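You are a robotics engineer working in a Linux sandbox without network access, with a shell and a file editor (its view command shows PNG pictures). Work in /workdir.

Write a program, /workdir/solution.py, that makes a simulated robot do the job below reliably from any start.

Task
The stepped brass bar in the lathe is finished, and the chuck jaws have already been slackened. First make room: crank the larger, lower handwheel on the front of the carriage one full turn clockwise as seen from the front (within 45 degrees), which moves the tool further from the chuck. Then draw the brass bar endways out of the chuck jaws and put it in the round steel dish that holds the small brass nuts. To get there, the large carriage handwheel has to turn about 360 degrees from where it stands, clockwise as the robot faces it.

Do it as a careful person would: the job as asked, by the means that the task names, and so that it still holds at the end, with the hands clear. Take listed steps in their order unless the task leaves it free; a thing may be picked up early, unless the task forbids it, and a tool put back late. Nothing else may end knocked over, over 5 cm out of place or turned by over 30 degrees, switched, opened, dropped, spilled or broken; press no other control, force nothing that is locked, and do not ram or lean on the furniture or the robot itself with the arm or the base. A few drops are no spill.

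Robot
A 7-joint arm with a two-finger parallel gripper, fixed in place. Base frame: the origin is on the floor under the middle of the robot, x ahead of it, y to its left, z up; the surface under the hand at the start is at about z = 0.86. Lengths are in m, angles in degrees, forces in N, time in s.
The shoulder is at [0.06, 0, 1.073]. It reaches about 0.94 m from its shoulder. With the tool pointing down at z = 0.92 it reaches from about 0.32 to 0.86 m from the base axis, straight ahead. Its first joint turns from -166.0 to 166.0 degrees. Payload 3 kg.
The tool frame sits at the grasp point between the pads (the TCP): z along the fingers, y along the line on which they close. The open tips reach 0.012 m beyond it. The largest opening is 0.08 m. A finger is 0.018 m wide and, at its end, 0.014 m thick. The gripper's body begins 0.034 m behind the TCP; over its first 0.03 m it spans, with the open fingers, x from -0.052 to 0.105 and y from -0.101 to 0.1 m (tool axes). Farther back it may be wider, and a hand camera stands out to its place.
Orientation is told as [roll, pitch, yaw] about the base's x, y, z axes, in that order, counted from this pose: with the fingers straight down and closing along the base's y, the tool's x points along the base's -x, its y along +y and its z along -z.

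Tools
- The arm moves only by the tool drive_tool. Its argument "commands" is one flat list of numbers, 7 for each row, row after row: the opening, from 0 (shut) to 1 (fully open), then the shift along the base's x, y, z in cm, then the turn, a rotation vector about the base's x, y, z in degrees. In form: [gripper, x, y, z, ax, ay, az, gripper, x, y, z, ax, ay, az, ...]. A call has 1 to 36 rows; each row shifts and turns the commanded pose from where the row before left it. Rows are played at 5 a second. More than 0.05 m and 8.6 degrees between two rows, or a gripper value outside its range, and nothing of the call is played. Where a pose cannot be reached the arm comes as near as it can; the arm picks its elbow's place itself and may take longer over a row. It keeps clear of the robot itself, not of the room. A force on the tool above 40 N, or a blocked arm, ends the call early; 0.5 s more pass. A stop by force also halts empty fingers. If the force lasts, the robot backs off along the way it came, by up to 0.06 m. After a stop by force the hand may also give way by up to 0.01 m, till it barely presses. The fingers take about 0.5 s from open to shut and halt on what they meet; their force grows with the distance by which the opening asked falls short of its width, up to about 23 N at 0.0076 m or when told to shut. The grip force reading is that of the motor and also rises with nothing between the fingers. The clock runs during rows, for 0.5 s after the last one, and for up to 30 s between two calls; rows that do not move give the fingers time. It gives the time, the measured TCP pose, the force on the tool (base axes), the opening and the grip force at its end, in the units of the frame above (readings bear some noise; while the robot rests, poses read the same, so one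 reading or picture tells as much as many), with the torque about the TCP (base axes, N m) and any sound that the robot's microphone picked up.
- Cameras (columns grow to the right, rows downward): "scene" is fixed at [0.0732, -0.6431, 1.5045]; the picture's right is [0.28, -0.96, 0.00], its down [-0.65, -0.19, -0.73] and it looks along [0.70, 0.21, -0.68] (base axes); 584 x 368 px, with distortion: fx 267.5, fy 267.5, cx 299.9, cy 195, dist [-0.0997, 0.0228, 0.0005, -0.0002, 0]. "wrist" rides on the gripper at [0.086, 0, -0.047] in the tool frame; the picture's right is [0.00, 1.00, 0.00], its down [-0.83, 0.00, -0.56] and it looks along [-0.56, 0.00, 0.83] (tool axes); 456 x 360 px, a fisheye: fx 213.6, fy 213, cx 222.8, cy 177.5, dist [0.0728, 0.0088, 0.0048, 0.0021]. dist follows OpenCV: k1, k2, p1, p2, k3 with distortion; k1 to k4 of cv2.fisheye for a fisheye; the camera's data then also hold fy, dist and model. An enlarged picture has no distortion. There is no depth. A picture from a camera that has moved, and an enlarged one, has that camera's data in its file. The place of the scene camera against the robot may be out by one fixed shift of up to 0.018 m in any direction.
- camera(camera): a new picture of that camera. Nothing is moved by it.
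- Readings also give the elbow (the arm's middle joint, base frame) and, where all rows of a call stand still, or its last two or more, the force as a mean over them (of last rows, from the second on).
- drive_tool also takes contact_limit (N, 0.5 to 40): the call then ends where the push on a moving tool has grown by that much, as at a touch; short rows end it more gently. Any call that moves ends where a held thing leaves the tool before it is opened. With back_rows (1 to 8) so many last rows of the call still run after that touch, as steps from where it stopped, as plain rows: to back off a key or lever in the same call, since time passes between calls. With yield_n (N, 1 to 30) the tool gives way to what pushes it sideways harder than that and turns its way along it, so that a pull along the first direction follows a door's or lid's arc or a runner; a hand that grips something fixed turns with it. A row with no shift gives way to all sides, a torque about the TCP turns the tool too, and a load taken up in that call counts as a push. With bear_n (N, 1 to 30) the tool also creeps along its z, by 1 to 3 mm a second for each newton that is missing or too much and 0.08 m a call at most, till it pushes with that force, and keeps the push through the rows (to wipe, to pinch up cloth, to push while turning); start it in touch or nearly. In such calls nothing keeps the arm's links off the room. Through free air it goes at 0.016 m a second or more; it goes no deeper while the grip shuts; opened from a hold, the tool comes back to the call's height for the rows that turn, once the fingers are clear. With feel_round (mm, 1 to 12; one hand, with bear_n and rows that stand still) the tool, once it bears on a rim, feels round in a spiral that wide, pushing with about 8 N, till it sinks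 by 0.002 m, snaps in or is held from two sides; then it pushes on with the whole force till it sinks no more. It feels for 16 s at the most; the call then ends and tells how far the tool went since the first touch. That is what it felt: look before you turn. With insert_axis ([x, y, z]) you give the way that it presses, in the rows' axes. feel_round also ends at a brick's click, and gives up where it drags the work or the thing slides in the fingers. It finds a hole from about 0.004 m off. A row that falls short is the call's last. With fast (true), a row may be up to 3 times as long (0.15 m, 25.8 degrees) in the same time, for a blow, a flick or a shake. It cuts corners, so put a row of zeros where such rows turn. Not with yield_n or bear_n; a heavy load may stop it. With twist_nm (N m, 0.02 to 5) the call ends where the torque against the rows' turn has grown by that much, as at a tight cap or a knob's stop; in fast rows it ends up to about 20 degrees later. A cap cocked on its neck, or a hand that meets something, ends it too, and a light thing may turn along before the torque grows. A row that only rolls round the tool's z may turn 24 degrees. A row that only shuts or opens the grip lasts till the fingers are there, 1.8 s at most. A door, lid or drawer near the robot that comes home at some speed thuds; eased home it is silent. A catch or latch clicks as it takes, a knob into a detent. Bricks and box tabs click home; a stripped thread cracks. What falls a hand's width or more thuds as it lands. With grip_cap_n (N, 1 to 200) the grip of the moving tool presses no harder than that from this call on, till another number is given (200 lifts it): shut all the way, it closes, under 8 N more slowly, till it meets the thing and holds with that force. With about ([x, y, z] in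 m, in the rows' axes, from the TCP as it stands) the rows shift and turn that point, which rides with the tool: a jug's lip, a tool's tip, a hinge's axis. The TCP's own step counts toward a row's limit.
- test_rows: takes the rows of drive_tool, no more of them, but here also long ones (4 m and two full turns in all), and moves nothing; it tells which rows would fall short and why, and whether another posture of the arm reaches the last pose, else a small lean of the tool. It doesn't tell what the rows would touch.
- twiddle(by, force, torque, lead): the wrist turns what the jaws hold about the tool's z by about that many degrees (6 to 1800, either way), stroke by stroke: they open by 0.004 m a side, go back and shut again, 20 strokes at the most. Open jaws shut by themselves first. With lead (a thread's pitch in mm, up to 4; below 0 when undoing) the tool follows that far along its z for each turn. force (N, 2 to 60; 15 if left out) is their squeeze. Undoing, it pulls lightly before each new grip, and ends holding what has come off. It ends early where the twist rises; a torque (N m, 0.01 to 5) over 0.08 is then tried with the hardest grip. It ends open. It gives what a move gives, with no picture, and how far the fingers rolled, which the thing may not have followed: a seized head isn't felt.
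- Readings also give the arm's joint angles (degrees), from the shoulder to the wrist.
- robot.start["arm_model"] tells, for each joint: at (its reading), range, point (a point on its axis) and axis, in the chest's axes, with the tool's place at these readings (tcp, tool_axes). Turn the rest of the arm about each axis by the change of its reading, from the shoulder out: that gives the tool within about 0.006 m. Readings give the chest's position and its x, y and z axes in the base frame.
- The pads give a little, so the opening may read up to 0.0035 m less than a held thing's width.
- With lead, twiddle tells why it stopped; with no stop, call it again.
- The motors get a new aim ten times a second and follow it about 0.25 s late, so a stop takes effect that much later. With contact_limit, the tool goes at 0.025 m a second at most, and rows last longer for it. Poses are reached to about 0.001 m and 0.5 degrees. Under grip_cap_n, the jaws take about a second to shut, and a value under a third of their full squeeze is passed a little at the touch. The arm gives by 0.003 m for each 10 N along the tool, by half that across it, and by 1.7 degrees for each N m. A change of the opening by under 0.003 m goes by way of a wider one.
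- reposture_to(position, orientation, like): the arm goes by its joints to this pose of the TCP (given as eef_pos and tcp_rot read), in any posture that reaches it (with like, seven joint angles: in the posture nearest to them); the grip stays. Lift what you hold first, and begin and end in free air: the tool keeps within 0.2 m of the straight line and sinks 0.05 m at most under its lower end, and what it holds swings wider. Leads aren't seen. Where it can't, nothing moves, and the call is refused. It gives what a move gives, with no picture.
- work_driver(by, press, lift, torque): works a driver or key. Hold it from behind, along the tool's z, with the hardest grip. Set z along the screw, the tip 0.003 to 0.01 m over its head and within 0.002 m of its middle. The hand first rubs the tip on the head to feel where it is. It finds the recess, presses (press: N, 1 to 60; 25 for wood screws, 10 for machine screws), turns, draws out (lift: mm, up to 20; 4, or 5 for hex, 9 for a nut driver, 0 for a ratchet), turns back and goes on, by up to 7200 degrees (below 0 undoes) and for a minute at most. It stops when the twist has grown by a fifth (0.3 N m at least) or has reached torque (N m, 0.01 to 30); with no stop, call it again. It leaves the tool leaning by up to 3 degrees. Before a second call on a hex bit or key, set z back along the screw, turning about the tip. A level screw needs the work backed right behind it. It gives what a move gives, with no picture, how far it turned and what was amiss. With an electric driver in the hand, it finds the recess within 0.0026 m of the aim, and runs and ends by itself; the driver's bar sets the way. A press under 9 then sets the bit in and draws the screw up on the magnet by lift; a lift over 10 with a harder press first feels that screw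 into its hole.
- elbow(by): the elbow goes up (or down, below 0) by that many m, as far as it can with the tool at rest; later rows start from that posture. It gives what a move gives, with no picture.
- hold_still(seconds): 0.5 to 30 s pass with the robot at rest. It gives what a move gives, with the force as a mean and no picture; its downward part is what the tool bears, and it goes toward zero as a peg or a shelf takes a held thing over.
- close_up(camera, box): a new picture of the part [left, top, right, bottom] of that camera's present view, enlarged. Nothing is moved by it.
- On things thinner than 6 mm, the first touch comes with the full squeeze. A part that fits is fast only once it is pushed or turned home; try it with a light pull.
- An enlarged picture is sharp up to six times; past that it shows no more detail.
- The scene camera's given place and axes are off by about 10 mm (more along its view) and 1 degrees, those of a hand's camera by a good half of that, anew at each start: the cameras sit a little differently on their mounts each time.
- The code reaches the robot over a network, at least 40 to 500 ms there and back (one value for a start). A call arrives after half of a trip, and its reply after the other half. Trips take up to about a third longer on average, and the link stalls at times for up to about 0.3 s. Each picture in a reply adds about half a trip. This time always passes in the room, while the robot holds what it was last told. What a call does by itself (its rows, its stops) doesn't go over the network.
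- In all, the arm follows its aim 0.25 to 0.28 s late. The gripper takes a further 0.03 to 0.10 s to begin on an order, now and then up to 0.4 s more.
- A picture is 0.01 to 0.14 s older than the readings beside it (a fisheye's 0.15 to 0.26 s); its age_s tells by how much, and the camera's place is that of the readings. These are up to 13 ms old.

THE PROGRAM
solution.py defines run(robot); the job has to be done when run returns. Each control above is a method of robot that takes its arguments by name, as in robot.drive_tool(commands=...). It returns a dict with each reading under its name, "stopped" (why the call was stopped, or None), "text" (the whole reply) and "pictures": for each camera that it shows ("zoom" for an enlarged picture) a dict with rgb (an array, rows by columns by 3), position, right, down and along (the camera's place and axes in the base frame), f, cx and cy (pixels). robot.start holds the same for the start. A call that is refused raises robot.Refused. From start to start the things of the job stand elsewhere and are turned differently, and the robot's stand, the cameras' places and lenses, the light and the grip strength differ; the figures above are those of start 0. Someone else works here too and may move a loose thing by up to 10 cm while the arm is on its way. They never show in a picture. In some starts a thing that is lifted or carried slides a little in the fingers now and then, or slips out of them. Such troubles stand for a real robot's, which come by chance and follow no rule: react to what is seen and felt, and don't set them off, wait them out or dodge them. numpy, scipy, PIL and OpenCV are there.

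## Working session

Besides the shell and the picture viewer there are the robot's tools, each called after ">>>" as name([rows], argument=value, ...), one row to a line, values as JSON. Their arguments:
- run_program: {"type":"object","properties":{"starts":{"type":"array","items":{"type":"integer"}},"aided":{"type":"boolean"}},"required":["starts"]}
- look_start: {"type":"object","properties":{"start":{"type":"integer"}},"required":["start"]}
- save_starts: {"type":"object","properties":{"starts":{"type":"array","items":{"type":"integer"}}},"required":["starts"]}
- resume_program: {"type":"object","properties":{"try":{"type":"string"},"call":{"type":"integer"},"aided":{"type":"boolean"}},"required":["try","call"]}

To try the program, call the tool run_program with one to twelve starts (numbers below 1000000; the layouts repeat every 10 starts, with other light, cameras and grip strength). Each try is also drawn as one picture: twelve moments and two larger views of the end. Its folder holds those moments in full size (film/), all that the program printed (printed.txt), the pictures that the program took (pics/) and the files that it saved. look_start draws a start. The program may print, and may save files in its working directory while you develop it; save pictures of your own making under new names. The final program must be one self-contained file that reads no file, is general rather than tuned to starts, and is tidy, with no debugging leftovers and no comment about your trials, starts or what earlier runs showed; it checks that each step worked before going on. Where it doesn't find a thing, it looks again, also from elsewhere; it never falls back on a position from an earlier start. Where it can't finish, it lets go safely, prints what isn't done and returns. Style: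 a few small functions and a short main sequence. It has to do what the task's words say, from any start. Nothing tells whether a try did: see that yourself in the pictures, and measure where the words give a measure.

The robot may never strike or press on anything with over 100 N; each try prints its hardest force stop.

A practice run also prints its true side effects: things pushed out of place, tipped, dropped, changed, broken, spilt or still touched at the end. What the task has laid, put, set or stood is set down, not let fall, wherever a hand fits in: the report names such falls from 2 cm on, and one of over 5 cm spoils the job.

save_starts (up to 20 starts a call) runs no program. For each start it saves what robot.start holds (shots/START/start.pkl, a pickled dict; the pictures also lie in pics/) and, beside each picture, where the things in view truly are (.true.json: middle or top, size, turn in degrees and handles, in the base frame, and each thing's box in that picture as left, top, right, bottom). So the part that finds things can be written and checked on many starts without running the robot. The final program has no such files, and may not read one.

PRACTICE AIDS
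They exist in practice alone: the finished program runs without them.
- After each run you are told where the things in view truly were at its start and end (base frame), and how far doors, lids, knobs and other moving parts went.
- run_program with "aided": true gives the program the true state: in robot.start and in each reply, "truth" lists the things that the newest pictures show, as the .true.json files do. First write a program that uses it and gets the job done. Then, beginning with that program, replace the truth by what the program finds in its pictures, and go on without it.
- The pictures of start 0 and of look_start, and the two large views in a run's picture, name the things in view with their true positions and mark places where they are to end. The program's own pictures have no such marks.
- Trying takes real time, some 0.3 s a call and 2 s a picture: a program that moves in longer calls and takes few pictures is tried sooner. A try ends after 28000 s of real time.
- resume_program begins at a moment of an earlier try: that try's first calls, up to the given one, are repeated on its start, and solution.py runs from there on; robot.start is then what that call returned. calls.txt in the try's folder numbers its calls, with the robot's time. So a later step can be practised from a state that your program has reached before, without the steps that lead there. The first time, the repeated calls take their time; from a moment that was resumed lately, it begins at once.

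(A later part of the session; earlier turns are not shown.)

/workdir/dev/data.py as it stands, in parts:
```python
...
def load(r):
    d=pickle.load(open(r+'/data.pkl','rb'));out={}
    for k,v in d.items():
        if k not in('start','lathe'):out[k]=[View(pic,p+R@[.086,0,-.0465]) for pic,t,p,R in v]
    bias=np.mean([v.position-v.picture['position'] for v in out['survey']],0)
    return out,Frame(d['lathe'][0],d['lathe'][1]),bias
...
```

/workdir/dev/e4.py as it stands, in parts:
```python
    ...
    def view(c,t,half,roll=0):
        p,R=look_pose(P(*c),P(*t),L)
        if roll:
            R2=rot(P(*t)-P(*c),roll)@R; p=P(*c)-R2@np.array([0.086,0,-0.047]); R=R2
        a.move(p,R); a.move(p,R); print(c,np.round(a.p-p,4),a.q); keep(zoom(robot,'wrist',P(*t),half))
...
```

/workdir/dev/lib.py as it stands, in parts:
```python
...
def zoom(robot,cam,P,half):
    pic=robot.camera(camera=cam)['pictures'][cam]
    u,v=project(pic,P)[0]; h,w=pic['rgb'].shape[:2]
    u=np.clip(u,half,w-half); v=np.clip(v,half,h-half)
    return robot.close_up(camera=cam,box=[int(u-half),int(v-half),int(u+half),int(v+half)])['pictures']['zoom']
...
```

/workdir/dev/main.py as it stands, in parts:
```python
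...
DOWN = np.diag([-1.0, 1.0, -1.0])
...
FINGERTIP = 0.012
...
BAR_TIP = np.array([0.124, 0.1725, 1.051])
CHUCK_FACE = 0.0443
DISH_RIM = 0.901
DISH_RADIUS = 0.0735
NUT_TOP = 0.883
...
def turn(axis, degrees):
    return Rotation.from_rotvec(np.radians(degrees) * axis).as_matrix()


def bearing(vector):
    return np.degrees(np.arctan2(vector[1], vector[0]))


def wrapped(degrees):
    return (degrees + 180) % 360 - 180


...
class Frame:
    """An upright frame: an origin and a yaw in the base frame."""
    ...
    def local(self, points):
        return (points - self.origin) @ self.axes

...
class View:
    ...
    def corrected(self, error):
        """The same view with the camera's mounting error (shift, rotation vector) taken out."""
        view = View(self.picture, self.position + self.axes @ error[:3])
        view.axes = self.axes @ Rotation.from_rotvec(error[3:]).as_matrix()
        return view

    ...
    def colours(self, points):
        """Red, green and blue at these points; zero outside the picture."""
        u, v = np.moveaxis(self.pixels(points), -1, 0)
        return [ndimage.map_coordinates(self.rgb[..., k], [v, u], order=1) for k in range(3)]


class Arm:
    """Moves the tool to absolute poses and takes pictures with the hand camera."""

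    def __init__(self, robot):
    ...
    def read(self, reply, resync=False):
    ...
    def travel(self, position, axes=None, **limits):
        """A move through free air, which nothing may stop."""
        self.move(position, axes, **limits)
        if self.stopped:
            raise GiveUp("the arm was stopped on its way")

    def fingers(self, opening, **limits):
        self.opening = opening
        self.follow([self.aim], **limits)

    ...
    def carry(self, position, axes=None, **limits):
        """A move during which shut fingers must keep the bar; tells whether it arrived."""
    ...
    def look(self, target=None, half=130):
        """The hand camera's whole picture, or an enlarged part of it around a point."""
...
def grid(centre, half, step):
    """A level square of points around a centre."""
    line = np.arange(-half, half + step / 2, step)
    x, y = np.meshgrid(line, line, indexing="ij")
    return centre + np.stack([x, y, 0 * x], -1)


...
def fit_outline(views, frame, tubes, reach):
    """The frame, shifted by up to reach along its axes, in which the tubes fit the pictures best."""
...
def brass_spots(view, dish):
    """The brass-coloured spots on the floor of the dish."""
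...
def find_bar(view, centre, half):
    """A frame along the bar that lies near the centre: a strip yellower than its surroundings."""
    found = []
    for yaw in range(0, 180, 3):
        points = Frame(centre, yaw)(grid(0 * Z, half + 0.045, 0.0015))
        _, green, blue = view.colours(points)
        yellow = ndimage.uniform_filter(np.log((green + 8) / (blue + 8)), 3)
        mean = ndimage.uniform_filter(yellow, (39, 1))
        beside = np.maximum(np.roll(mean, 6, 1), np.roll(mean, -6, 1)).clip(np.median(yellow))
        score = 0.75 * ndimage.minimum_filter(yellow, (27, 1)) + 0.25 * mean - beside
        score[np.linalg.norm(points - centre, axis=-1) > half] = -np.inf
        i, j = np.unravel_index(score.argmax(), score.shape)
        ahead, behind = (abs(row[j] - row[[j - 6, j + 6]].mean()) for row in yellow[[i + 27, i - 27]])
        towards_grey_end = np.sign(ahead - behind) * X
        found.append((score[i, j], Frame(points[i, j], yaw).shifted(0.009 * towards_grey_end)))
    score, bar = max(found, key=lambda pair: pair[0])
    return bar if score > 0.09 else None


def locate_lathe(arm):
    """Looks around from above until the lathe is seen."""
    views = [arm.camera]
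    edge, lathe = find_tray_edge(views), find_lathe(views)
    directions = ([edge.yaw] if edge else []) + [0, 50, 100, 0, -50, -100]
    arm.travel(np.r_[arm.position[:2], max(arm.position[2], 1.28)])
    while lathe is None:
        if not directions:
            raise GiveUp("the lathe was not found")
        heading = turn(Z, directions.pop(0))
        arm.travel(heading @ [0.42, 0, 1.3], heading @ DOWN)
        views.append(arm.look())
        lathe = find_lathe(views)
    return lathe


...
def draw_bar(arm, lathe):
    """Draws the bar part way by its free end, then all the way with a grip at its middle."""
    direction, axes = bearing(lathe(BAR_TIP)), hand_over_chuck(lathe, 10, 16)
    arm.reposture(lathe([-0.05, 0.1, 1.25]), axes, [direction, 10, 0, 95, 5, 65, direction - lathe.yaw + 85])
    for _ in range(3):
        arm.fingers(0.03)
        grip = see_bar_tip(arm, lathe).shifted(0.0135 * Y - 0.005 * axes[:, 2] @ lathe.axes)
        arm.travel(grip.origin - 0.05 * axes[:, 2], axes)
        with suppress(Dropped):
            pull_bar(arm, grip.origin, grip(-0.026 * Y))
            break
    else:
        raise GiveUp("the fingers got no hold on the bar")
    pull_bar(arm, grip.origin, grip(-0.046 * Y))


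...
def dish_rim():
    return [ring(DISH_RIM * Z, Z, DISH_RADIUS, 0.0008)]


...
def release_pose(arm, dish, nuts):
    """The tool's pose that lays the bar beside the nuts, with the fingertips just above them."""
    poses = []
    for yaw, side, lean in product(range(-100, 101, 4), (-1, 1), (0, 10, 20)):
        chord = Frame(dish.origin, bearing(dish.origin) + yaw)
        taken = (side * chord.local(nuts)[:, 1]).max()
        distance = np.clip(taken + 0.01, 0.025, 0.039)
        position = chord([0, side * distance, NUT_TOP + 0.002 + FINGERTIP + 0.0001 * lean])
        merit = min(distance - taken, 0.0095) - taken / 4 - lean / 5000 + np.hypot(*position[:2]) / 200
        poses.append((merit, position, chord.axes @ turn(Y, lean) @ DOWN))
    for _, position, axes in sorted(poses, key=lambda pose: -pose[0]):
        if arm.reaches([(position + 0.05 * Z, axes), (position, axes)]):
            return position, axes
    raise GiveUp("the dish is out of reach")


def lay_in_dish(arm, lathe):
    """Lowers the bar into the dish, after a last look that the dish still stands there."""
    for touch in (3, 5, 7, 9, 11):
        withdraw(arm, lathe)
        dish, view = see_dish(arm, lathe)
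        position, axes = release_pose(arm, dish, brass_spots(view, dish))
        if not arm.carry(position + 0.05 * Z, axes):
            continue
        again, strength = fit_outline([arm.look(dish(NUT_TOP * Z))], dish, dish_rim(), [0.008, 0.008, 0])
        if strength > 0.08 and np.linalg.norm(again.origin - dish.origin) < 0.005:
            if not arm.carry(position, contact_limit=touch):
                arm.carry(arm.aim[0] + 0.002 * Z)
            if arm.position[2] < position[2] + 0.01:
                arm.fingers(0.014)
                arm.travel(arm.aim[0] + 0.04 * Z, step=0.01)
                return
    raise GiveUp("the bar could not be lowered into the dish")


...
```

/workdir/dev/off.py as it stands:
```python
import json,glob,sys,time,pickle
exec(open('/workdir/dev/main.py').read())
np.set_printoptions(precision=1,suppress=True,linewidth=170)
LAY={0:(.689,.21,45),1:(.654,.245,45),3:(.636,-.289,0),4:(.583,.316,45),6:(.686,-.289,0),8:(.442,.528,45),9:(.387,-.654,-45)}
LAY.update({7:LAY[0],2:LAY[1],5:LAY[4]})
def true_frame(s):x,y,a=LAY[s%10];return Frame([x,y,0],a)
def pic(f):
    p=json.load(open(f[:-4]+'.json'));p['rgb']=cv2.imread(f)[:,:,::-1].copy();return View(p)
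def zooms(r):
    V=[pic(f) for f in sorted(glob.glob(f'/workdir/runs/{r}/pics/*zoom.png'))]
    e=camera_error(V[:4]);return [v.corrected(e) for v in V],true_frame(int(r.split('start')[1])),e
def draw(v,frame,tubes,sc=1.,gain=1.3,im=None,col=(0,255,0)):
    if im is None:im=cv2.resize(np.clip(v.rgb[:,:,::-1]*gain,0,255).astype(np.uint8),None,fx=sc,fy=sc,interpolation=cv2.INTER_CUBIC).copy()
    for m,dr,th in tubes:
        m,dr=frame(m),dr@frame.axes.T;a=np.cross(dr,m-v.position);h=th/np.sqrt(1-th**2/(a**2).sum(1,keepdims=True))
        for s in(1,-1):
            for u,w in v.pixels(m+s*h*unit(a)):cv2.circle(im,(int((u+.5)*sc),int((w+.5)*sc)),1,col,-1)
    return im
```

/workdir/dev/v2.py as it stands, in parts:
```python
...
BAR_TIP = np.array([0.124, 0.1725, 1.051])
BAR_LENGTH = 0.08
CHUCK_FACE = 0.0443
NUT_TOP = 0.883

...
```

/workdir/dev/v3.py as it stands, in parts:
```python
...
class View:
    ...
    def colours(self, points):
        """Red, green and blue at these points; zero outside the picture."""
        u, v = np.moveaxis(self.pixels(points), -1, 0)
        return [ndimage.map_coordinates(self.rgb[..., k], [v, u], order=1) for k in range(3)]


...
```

>>> resume_program(try="031_start58614", call=96, aided=true)

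```text
start 58614: the program ran to its end; ended at 155 s after 10 calls; force stops 0; side effects: brass blank is still touched; picture: runs/036_start58614/film.png
truly, at the start (base frame, m): large carriage handwheel middle [0.569, 0.302, 0.92], turned to 1890.0 degrees (shut 0.0, open 360.0); steel parts dish middle [0.243, 0.255, 0.881], turned -143.0 degrees; direction switch middle [0.323, 0.557, 0.985], turned to 45.0 degrees (shut -45.0, open 45.0); speed dial middle [0.269, 0.611, 0.987], turned to 40.0 degrees (shut -120.0, open 120.0); black rubber mat middle [0.4, 0.684, 1.127], turned -45.0 degrees; spare union nut middle [0.25, 0.28, 0.878], turned -74.0 degrees; spare union nut middle [0.221, 0.27, 0.878], turned -51.0 degrees; chuck jaw middle [0.504, 0.539, 1.045], slid to 0.0008 (shut -0.001, open 0.009); red stop button middle [0.321, 0.559, 0.932], slid to -0.0 (shut 0.0, open 0.005); spare union nut middle [0.269, 0.256, 0.878], turned -97.0 degrees; spare union nut middle [0.222, 0.24, 0.878], turned -143.0 degrees; chuck jaw middle [0.523, 0.559, 1.075], slid to 0.0008 (shut -0.001, open 0.009); lathe chuck middle [0.493, 0.581, 1.052], turned to -0.0 degrees (shut 0.0, open 360.0); spare union nut middle [0.251, 0.231, 0.878], turned -120.0 degrees; tool post lever middle [0.603, 0.349, 1.101], turned to 0.0 degrees (shut 0.0, open 90.0); green start button middle [0.266, 0.616, 0.932], slid to -0.0 (shut 0.0, open 0.005)
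truly, at the end (base frame, m): large carriage handwheel middle [0.584, 0.288, 0.92], turned to 2252.0 degrees (shut 0.0, open 360.0); stepped brass bar middle [0.572, 0.503, 1.049], turned 51.0 degrees; steel parts dish middle [0.243, 0.255, 0.881], turned -143.0 degrees; chuck jaw middle [0.523, 0.559, 1.075], slid to 0.0008 (shut -0.001, open 0.009); chuck jaw middle [0.504, 0.539, 1.045], slid to 0.0008 (shut -0.001, open 0.009); lathe chuck middle [0.493, 0.581, 1.052], turned to 0.0 degrees (shut 0.0, open 360.0); swarf-covered tool holder middle [0.613, 0.391, 1.073], turned -45.0 degrees; tool post lever middle [0.617, 0.334, 1.101], turned to 0.0 degrees (shut 0.0, open 90.0); top slide middle [0.647, 0.338, 1.038], slid to -0.0 (shut -0.008, open 0.03); cross slide middle [0.662, 0.343, 1.004], slid to 0.0 (shut -0.02, open 0.012); lathe carriage middle [0.689, 0.355, 0.967], slid to 0.1251 (shut -0.024, open 0.13); cross slide handwheel middle [0.57, 0.253, 0.998], turned to 0.2 degrees (shut 0.0, open 360.0); black rubber mat middle [0.4, 0.684, 1.127], turned -45.0 degrees; direction switch middle [0.323, 0.557, 0.985], turned to 45.0 degrees (shut -45.0, open 45.0); tailstock quill middle [0.761, 0.314, 1.052], slid to 0.0 (shut 0.0, open 0.036); red stop button middle [0.321, 0.559, 0.932], slid to -0.0 (shut 0.0, open 0.005)
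truly, parts that move: large carriage handwheel turns from 0 (shut) to 360 (open) degrees: 1890 at the start, 1890 to 2252 on the way, 2252 at the end; direction switch turns from -45 (shut) to 45 (open) degrees: 45 at the start, 45 to 45 on the way, 45 at the end; speed dial turns from -120 (shut) to 120 (open) degrees: 40 at the start, 40 to 40 on the way, 40 at the end; chuck jaw slides from -1 (shut) to 9 (open) mm: 0.8 at the start, 0.8 to 0.8 on the way, 0.8 at the end; red stop button slides from 0 (shut) to 5 (open) mm: -0 at the start, -0 to -0 on the way, -0 at the end; lathe chuck turns from 0 (shut) to 360 (open) degrees: -0 at the start, -0 to -0 on the way, 0 at the end; tool post lever turns from 0 (shut) to 90 (open) degrees: 0 at the start, 0 to 0 on the way, 0 at the end; green start button slides from 0 (shut) to 5 (open) mm: -0 at the start, -0 to -0 on the way, -0 at the end
open tcp [ 122.8  185.2 1055.3] w 0.0221 F [-0.4 -0.4  0.9] bar
shut tcp [ 122.7  185.2 1055.3] w 0.007 F [-1.6 -0.1 -0.2] bar
0 tcp [ 122.7  138.9 1055. ] w 0.007 F [ 0.6  0.3 -1. ] bar [ 124  140 1049] 96 51.0
```

>>> resume_program(try="031_start7752", call=96, aided=true)

```text
start 7752: the program ran to its end; ended at 147 s after 10 calls; force stops 0; side effects: brass blank is still touched; picture: runs/037_start7752/film.png
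truly, at the start (base frame, m): large carriage handwheel middle [0.64, 0.231, 0.92], turned to 1890.0 degrees (shut 0.0, open 360.0); stepped brass bar middle [0.592, 0.483, 1.051], turned 45.0 degrees; steel parts dish middle [0.296, 0.218, 0.881], turned -35.0 degrees; direction switch middle [0.394, 0.486, 0.985], turned to 45.0 degrees (shut -45.0, open 45.0); speed dial middle [0.34, 0.541, 0.987], turned to 40.0 degrees (shut -120.0, open 120.0); black rubber mat middle [0.47, 0.613, 1.127], turned -45.0 degrees; red stop button middle [0.392, 0.488, 0.932], slid to -0.0 (shut 0.0, open 0.005); green start button middle [0.336, 0.546, 0.932], slid to -0.0 (shut 0.0, open 0.005); spare union nut middle [0.287, 0.242, 0.878], turned 11.0 degrees; chuck jaw middle [0.574, 0.469, 1.045], slid to 0.0008 (shut -0.001, open 0.009); spare union nut middle [0.316, 0.233, 0.878], turned -12.0 degrees; lathe chuck middle [0.564, 0.511, 1.052], turned to -0.0 degrees (shut 0.0, open 360.0); spare union nut middle [0.27, 0.217, 0.878], turned 34.0 degrees; chuck jaw middle [0.594, 0.488, 1.075], slid to 0.0008 (shut -0.001, open 0.009); spare union nut middle [0.317, 0.203, 0.878], turned -35.0 degrees; spare union nut middle [0.288, 0.193, 0.878], turned 57.0 degrees
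truly, at the end (base frame, m): large carriage handwheel middle [0.655, 0.217, 0.92], turned to 2253.0 degrees (shut 0.0, open 360.0); stepped brass bar middle [0.642, 0.433, 1.05], turned 42.0 degrees; steel parts dish middle [0.296, 0.218, 0.881], turned -35.0 degrees; chuck jaw middle [0.594, 0.488, 1.075], slid to 0.0008 (shut -0.001, open 0.009); chuck jaw middle [0.574, 0.469, 1.045], slid to 0.0008 (shut -0.001, open 0.009); lathe chuck middle [0.564, 0.511, 1.052], turned to -0.0 degrees (shut 0.0, open 360.0); swarf-covered tool holder middle [0.684, 0.321, 1.073], turned -45.0 degrees; tool post lever middle [0.688, 0.264, 1.101], turned to 0.0 degrees (shut 0.0, open 90.0); top slide middle [0.718, 0.267, 1.038], slid to -0.0 (shut -0.008, open 0.03); cross slide middle [0.733, 0.272, 1.004], slid to 0.0 (shut -0.02, open 0.012); lathe carriage middle [0.76, 0.285, 0.967], slid to 0.1252 (shut -0.024, open 0.13); cross slide handwheel middle [0.64, 0.183, 0.998], turned to 0.2 degrees (shut 0.0, open 360.0); black rubber mat middle [0.47, 0.613, 1.127], turned -45.0 degrees; direction switch middle [0.394, 0.486, 0.985], turned to 45.0 degrees (shut -45.0, open 45.0); red stop button middle [0.392, 0.488, 0.932], slid to -0.0 (shut 0.0, open 0.005); feed lever middle [0.718, 0.158, 0.93], turned to 0.1 degrees (shut 0.0, open 50.0)
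truly, parts that move: large carriage handwheel turns from 0 (shut) to 360 (open) degrees: 1890 at the start, 1890 to 2253 on the way, 2253 at the end; direction switch turns from -45 (shut) to 45 (open) degrees: 45 at the start, 45 to 45 on the way, 45 at the end; speed dial turns from -120 (shut) to 120 (open) degrees: 40 at the start, 40 to 40 on the way, 40 at the end; red stop button slides from 0 (shut) to 5 (open) mm: -0 at the start, -0 to -0 on the way, -0 at the end; green start button slides from 0 (shut) to 5 (open) mm: -0 at the start, -0 to -0 on the way, -0 at the end; chuck jaw slides from -1 (shut) to 9 (open) mm: 0.8 at the start, 0.8 to 0.8 on the way, 0.8 at the end; lathe chuck turns from 0 (shut) to 360 (open) degrees: -0 at the start, -0 to -0 on the way, -0 at the end; tool post lever turns from 0 (shut) to 90 (open) degrees: 0 at the start, 0 to 0 on the way, 0 at the end
open tcp [ 122.6  185.4 1055.7] w 0.0226 F [ 0.1 -0.8  0.1] bar [ 123  187 1049] 96 36.0
shut tcp [ 122.5  185.3 1055.7] w 0.0078 F [-0.6  0.4  0. ] bar [ 124  187 1049] 96 41.0
0 tcp [ 122.3  139.9 1056.3] w 0.0078 F [ 0.5  0.1 -1.3] bar [ 124  141 1049] 95 42.0
```

```bash
cd /workdir && cp dev/main.py solution.py
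cat > dev/t11.py <<'EOF'
exec(open('/workdir/dev/off.py').read())
np.set_printoptions(precision=2,suppress=True,linewidth=220)
for d in sorted(glob.glob('/workdir/runs/030_start5*'))+sorted(glob.glob('/workdir/runs/031_start*')):
    r=d.split('/')[-1]
    V,L,e=zooms(r)
    w=json.load(open(d+'/pics/000_wrist.json'))
    f=sorted(glob.glob(d+'/pics/*zoom.png'))[-2]
    raw=pic(f);v=raw.corrected(e)
    # tool pose from the wrist picture convention
    M=np.column_stack([[0,1,0],[-.83,0,-.56],[-.56,0,.83]]);M=Rotation.from_matrix(M).as_matrix()
    wr=pic(sorted(glob.glob(d+'/pics/*wrist.png'))[-1])
    A0=L.axes@DOWN; M=A0.T@wr.axes
    # zoom axes differ from camera axes: get tool axes from yaw of zoom's right vector
    pickle.dump((r,e),open('/tmp/x.pkl','wb'))
    print(r,json.load(open(f[:-4]+'.json')).keys());break
EOF
python3 dev/t11.py; cat runs/030_start50/pics/1[34]*_zoom.json | head -c 1500
```

```text
030_start50 dict_keys(['position', 'right', 'down', 'along', 'f', 'cx', 'cy', 'age_s'])
{"position": [0.2986, 0.1773, 1.0911], "right": [-0.7078, 0.7064, -0.0024], "down": [0.5835, 0.5864, 0.5618], "along": [0.3983, 0.3963, -0.8272], "f": 333.8, "cx": 224.8, "cy": 376.4, "age_s": 0.23}{"position": [0.3731, 0.1276, 0.9925], "right": [-0.9844, -0.1762, -0.0021], "down": [-0.1469, 0.8139, 0.5621], "along": [-0.0974, 0.5536, -0.8271], "f": 265.6, "cx": 117.0, "cy": 202.6, "age_s": 0.239}
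```

```bash
cd /workdir && cat > dev/t11.py <<'EOF'
exec(open('/workdir/dev/off.py').read())
from multiprocessing import Pool
np.set_printoptions(precision=2,suppress=True,linewidth=220)
def job(d):
    r=d.split('/')[-1]
    V,L,e=zooms(r)
    f=sorted(glob.glob(d+'/pics/*zoom.png'))[-2]
    raw=pic(f);v=raw.corrected(e)
    wr=pic(sorted(glob.glob(d+'/pics/*wrist.png'))[-1])
    M=(L.axes@DOWN).T@wr.axes
    A=raw.axes@M.T;p=raw.position-A@[.086,0,-.047]
    reach=np.arange(0.012,0.078,0.003)
    _,g,b=v.colours(p+(np.outer(reach,X)+0.004*Z)@A.T)
    y=np.log((g+8)/(b+8))
    return r[4:].ljust(12)+' '.join('%3d'%(100*t) for t in y)
if __name__=='__main__':
    print(' '*12+' '.join('%3d'%t for t in range(12,78,3)))
    for s in Pool(6).map(job,sorted(glob.glob('/workdir/runs/030_start5*'))+sorted(glob.glob('/workdir/runs/031_start*'))):print(s)
EOF
python3 dev/t11.py
```

```text
             12  15  18  21  24  27  30  33  36  39  42  45  48  51  54  57  60  63  66  69  72  75
start50      37  40  37  35  34  32  34  33  34  36  33  12   0  -1  -2   0   0  -2   0  -2  -3  -3
start51      34  35  44  34  37  38  37  39  39  41   4   2   3   4   7   4   4   1   0   0   6  10
start52      33  37  39  34  32  29  26  27  28  30  33  30   5   2   0   0   0  -1   1  -1   5   4
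start53      38  36  38  42  40  40  43  45  44  48  31  19   8   4   5   5   6   6   4   2   0  10
start54      46  44  39  37  33  36  33  31  33  32  35   4   4   5   7   6   5   1   0   4  10  11
start55      28  30  30  32  30  30  29  30  31  32   4   0  -1  -3  -3  -3  -3  -5  -5  -6  -6   0
start56      28  25  34  33  36  38  36  42  38  37   8   3  -8  -8  -9  -8  -7  -5  -8  -3  11   6
start57      35  35  38  38  39  37  37  38  38  37  37  11   4   2   1   3   3   2   3   2   3  -1
start58      37  42  33  37  38  35  36  37  39  39  37  37   7   3  -3  -2  -2  -4  -4  -4  -4  -2
start59      33  43  38  41  35  37  36  37  38  38  38   4   4  -5  -5  -4  -3   0  -1  -2   0   7
start123457  30  28  35  36  33  32  31  32  33  34  36  33   0   0   0   0   1   0   0  -2  -1   9
start1370    31  30  30  31  27  25  23  25  27  25  20 -18 -14  -7  -8  -9  -9 -10 -10  -9  -9  -4
start20481   28  32  31  31  32  31  35  35  35  34   1  -2  -8  -9  -8  -8  -6  -7  -6  -6  -7   0
start2713    36  35  31  28  27  27  27  26  28  31   7   4  -1   0   0   1   0   0  -1  -2  -1   0
start310943  20  19  24  37  34  34  29  20  24  23  25   1  -3  -2  -4  -3  -3  -1  -4  -1   3   9
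start40096   24  33  21  18  12   7   5   9  12  12  19  -2  -7  -8  -8  -7  -9 -11  -6  -3   5   4
start4406    23  28  31  26  28  29  28  32  32  30  34   0  -1  -6  -6  -6  -9  -9  -7 -12 -13   0
start58614   25  33  28  35  31  28  27  28  26  27  20   9   0   0   0   0  -6  -7  -9  -8  -9  -6
start654329  36  40  36  35  34  32  33  33  36  34  35   6   4   3   3   2   1   1   0   9   4  12
start7752    42  41  40  41  40  38  36  36  47  64  55  46  44  40  31  19   7   0  -5   5   6   9
start86028   38  36  31  32  32  32  32  35  34  17   7  -3  -3  -1   0  -2  -2  -1  -1   0   0   6
start999125  41  43  42  43  41  43  42  44  45  42  30  11   3   3   4   2   3   2   2   3   7  19
```

```bash
cd /workdir && python3 - <<'EOF'
s=open('dev/main.py').read()
def rep(a,b):
    global s
    assert s.count(a)==1,a
    s=s.replace(a,b)
rep('''CHUCK_FACE = 0.0443
''','''BAR_LENGTH = 0.08
CHUCK_FACE = 0.0443
''')
rep('''[v, u], order=1) for k in range(3)]
''','''[v, u], order=1) for k in range(3)]

    def yellowness(self, points):
        _, green, blue = self.colours(points)
        return np.log((green + 8) / (blue + 8))
''')
rep('''        _, green, blue = view.colours(points)
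        yellow = ndimage.uniform_filter(np.log((green + 8) / (blue + 8)), 3)
''','''        yellow = ndimage.uniform_filter(view.yellowness(points), 3)
''')
rep('''def locate_lathe(arm):''','''def bar_slide(arm, view, dish):
    """How far the held bar has slid towards the camera, from where its brass ends against the dish."""
    reach = np.arange(0.012, 0.072, 0.001)
    along = view.yellowness(arm.position + (np.outer(reach, X) + 0.007 * Z) @ arm.axes.T)
    steel = np.median(view.yellowness(grid(dish(NUT_TOP * Z), 0.04, 0.004)))
    return reach[np.cumsum(along - steel - 0.12).argmax()] - BAR_LENGTH / 2


def locate_lathe(arm):''')
rep('grip(-0.046 * Y))','grip(-0.058 * Y))')
rep('''    """The tool's pose that lays the bar beside the nuts, with the fingertips just above them."""''',
    '''    """The tool's pose that lays the bar clear of nuts and wall, with the fingertips just above the nuts."""''')
rep('''        taken = (side * chord.local(nuts)[:, 1]).max()
        distance = np.clip(taken + 0.01, 0.025, 0.039)
        position = chord([0, side * distance, NUT_TOP + 0.002 + FINGERTIP + 0.0001 * lean])
        merit = min(distance - taken, 0.0095) - taken / 4 - lean / 5000 + np.hypot(*position[:2]) / 200
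        poses.append((merit, position, chord.axes @ turn(Y, lean) @ DOWN))
''','''        offsets = side * np.arange(0, 0.039, 0.0005)
        room = abs(chord.local(nuts)[:, 1:2] - offsets).min(0) - abs(offsets) / 5
        position = chord([0, offsets[room.argmax()], NUT_TOP + 0.002 + FINGERTIP + 0.0001 * lean])
        poses.append((room.max() - lean / 5000, position, chord.axes @ turn(Y, lean) @ DOWN))
''')
rep('''    """Lowers the bar into the dish, after a last look that the dish still stands there."""''',
    '''    """Lowers the bar into the dish, after a last look at where the dish stands and how the bar sits."""''')
rep('''        again, strength = fit_outline([arm.look(dish(NUT_TOP * Z))], dish, dish_rim(), [0.008, 0.008, 0])
        if strength > 0.08 and np.linalg.norm(again.origin - dish.origin) < 0.005:
            if not arm.carry(position, contact_limit=touch):
                arm.carry(arm.aim[0] + 0.002 * Z)
            if arm.position[2] < position[2] + 0.01:
                arm.fingers(0.014)
                arm.travel(arm.aim[0] + 0.04 * Z, step=0.01)
                return
''','''        view = arm.look(dish(NUT_TOP * Z))
        again, strength = fit_outline([view], dish, dish_rim(), [0.008, 0.008, 0])
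        if strength < 0.08 or np.linalg.norm(again.origin - dish.origin) > 0.005:
            continue
        position = position - bar_slide(arm, view, dish) * axes[:, 0]
        if not (arm.carry(position + 0.05 * Z) and arm.carry(position, contact_limit=touch)):
            arm.carry(arm.aim[0] + 0.002 * Z)
        if arm.position[2] < position[2] + 0.01:
            arm.fingers(0.014)
            arm.travel(arm.aim[0] + 0.04 * Z, step=0.01)
            return
''')
open('dev/main.py','w').write(s)
EOF
awk 'length>110' dev/main.py | wc -l
cat > dev/t11.py <<'EOF'
exec(open('/workdir/dev/off.py').read())
from multiprocessing import Pool
from types import SimpleNamespace as NS
DISH={0:(.32,.204),1:(.163,.33),2:(.296,.218),3:(.448,.032),4:(.243,.255),5:(.193,.404),6:(.385,.002),7:(.215,.412),8:(.15,.481),9:(.519,-.172)}
def job(d):
    r=d.split('/')[-1]
    V,L,e=zooms(r);fs=sorted(glob.glob(d+'/pics/*zoom.png'))
    k=11
    raw=pic(fs[k]);v=raw.corrected(e)
    wr=pic(sorted(glob.glob(d+'/pics/*wrist.png'))[-1])
    M=(L.axes@DOWN).T@wr.axes
    A=raw.axes@M.T;p=raw.position-A@[.086,0,-.047]
    dish=Frame([*DISH[int(r.split('start')[1])%10],0],L.yaw)
    s=bar_slide(NS(position=p,axes=A),v,dish)
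    dish,_=fit_outline([V[10]],dish,dish_rim(),[.012,.012,0]);nuts=brass_spots(V[10],dish)
    t=time.time();pos,ax=release_pose(NS(reaches=lambda p:True),dish,nuts);t=time.time()-t
    lat=(nuts-pos)@ax[:,1]
    return f'{r} slide {1000*s:.0f} offset {1000*np.linalg.norm((pos-dish.origin)[:2]):.1f} room {1000*abs(lat).min():.1f} yaw {wrapped(bearing(-ax[:,0])-bearing(dish.origin)):.0f} t {t:.2f}'
if __name__=='__main__':
    for s in Pool(6).map(job,sorted(glob.glob('/workdir/runs/030_start5*'))+sorted(glob.glob('/workdir/runs/031_start*'))):print(s)
EOF
python3 dev/t11.py
```

```text
4
030_start50 slide 2 offset 5.5 room 6.9 yaw -36 t 0.40
030_start51 slide -3 offset 5.0 room 6.9 yaw -76 t 0.27
030_start52 slide 3 offset 6.5 room 7.2 yaw -16 t 0.44
030_start53 slide 2 offset 5.5 room 7.2 yaw -80 t 0.42
030_start54 slide 0 offset 7.5 room 7.5 yaw 44 t 0.39
030_start55 slide -2 offset 7.0 room 7.2 yaw -72 t 0.33
030_start56 slide -1 offset 6.5 room 6.8 yaw -4 t 0.55
030_start57 slide 2 offset 5.5 room 7.2 yaw 8 t 0.56
030_start58 slide 5 offset 5.0 room 7.1 yaw 52 t 0.44
030_start59 slide 1 offset 6.0 room 7.3 yaw 48 t 0.62
031_start123457 slide 4 offset 5.0 room 7.0 yaw 44 t 0.70
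031_start1370 slide -1 offset 5.5 room 6.9 yaw -36 t 0.57
031_start20481 slide -2 offset 6.5 room 7.2 yaw 68 t 0.42
031_start2713 slide -1 offset 6.5 room 7.2 yaw -8 t 0.39
031_start310943 slide 1 offset 6.0 room 7.0 yaw 28 t 0.32
031_start40096 slide 1 offset 5.5 room 6.7 yaw -4 t 0.68
031_start4406 slide 2 offset 7.0 room 7.0 yaw -4 t 0.65
031_start58614 slide 2 offset 6.0 room 7.2 yaw 44 t 0.40
031_start654329 slide 1 offset 6.0 room 7.4 yaw 48 t 0.59
031_start7752 slide 24 offset 4.5 room 6.8 yaw 52 t 0.42
031_start86028 slide -3 offset 7.5 room 7.8 yaw 16 t 0.14
031_start999125 slide -1 offset 5.5 room 6.8 yaw 72 t 0.11
```

```bash
cd /workdir && cp dev/main.py solution.py
awk 'length>110{print FILENAME": "FNR": "length}' solution.py
```

```text
solution.py: 330: 112
solution.py: 339: 114
solution.py: 511: 112
solution.py: 653: 111
```

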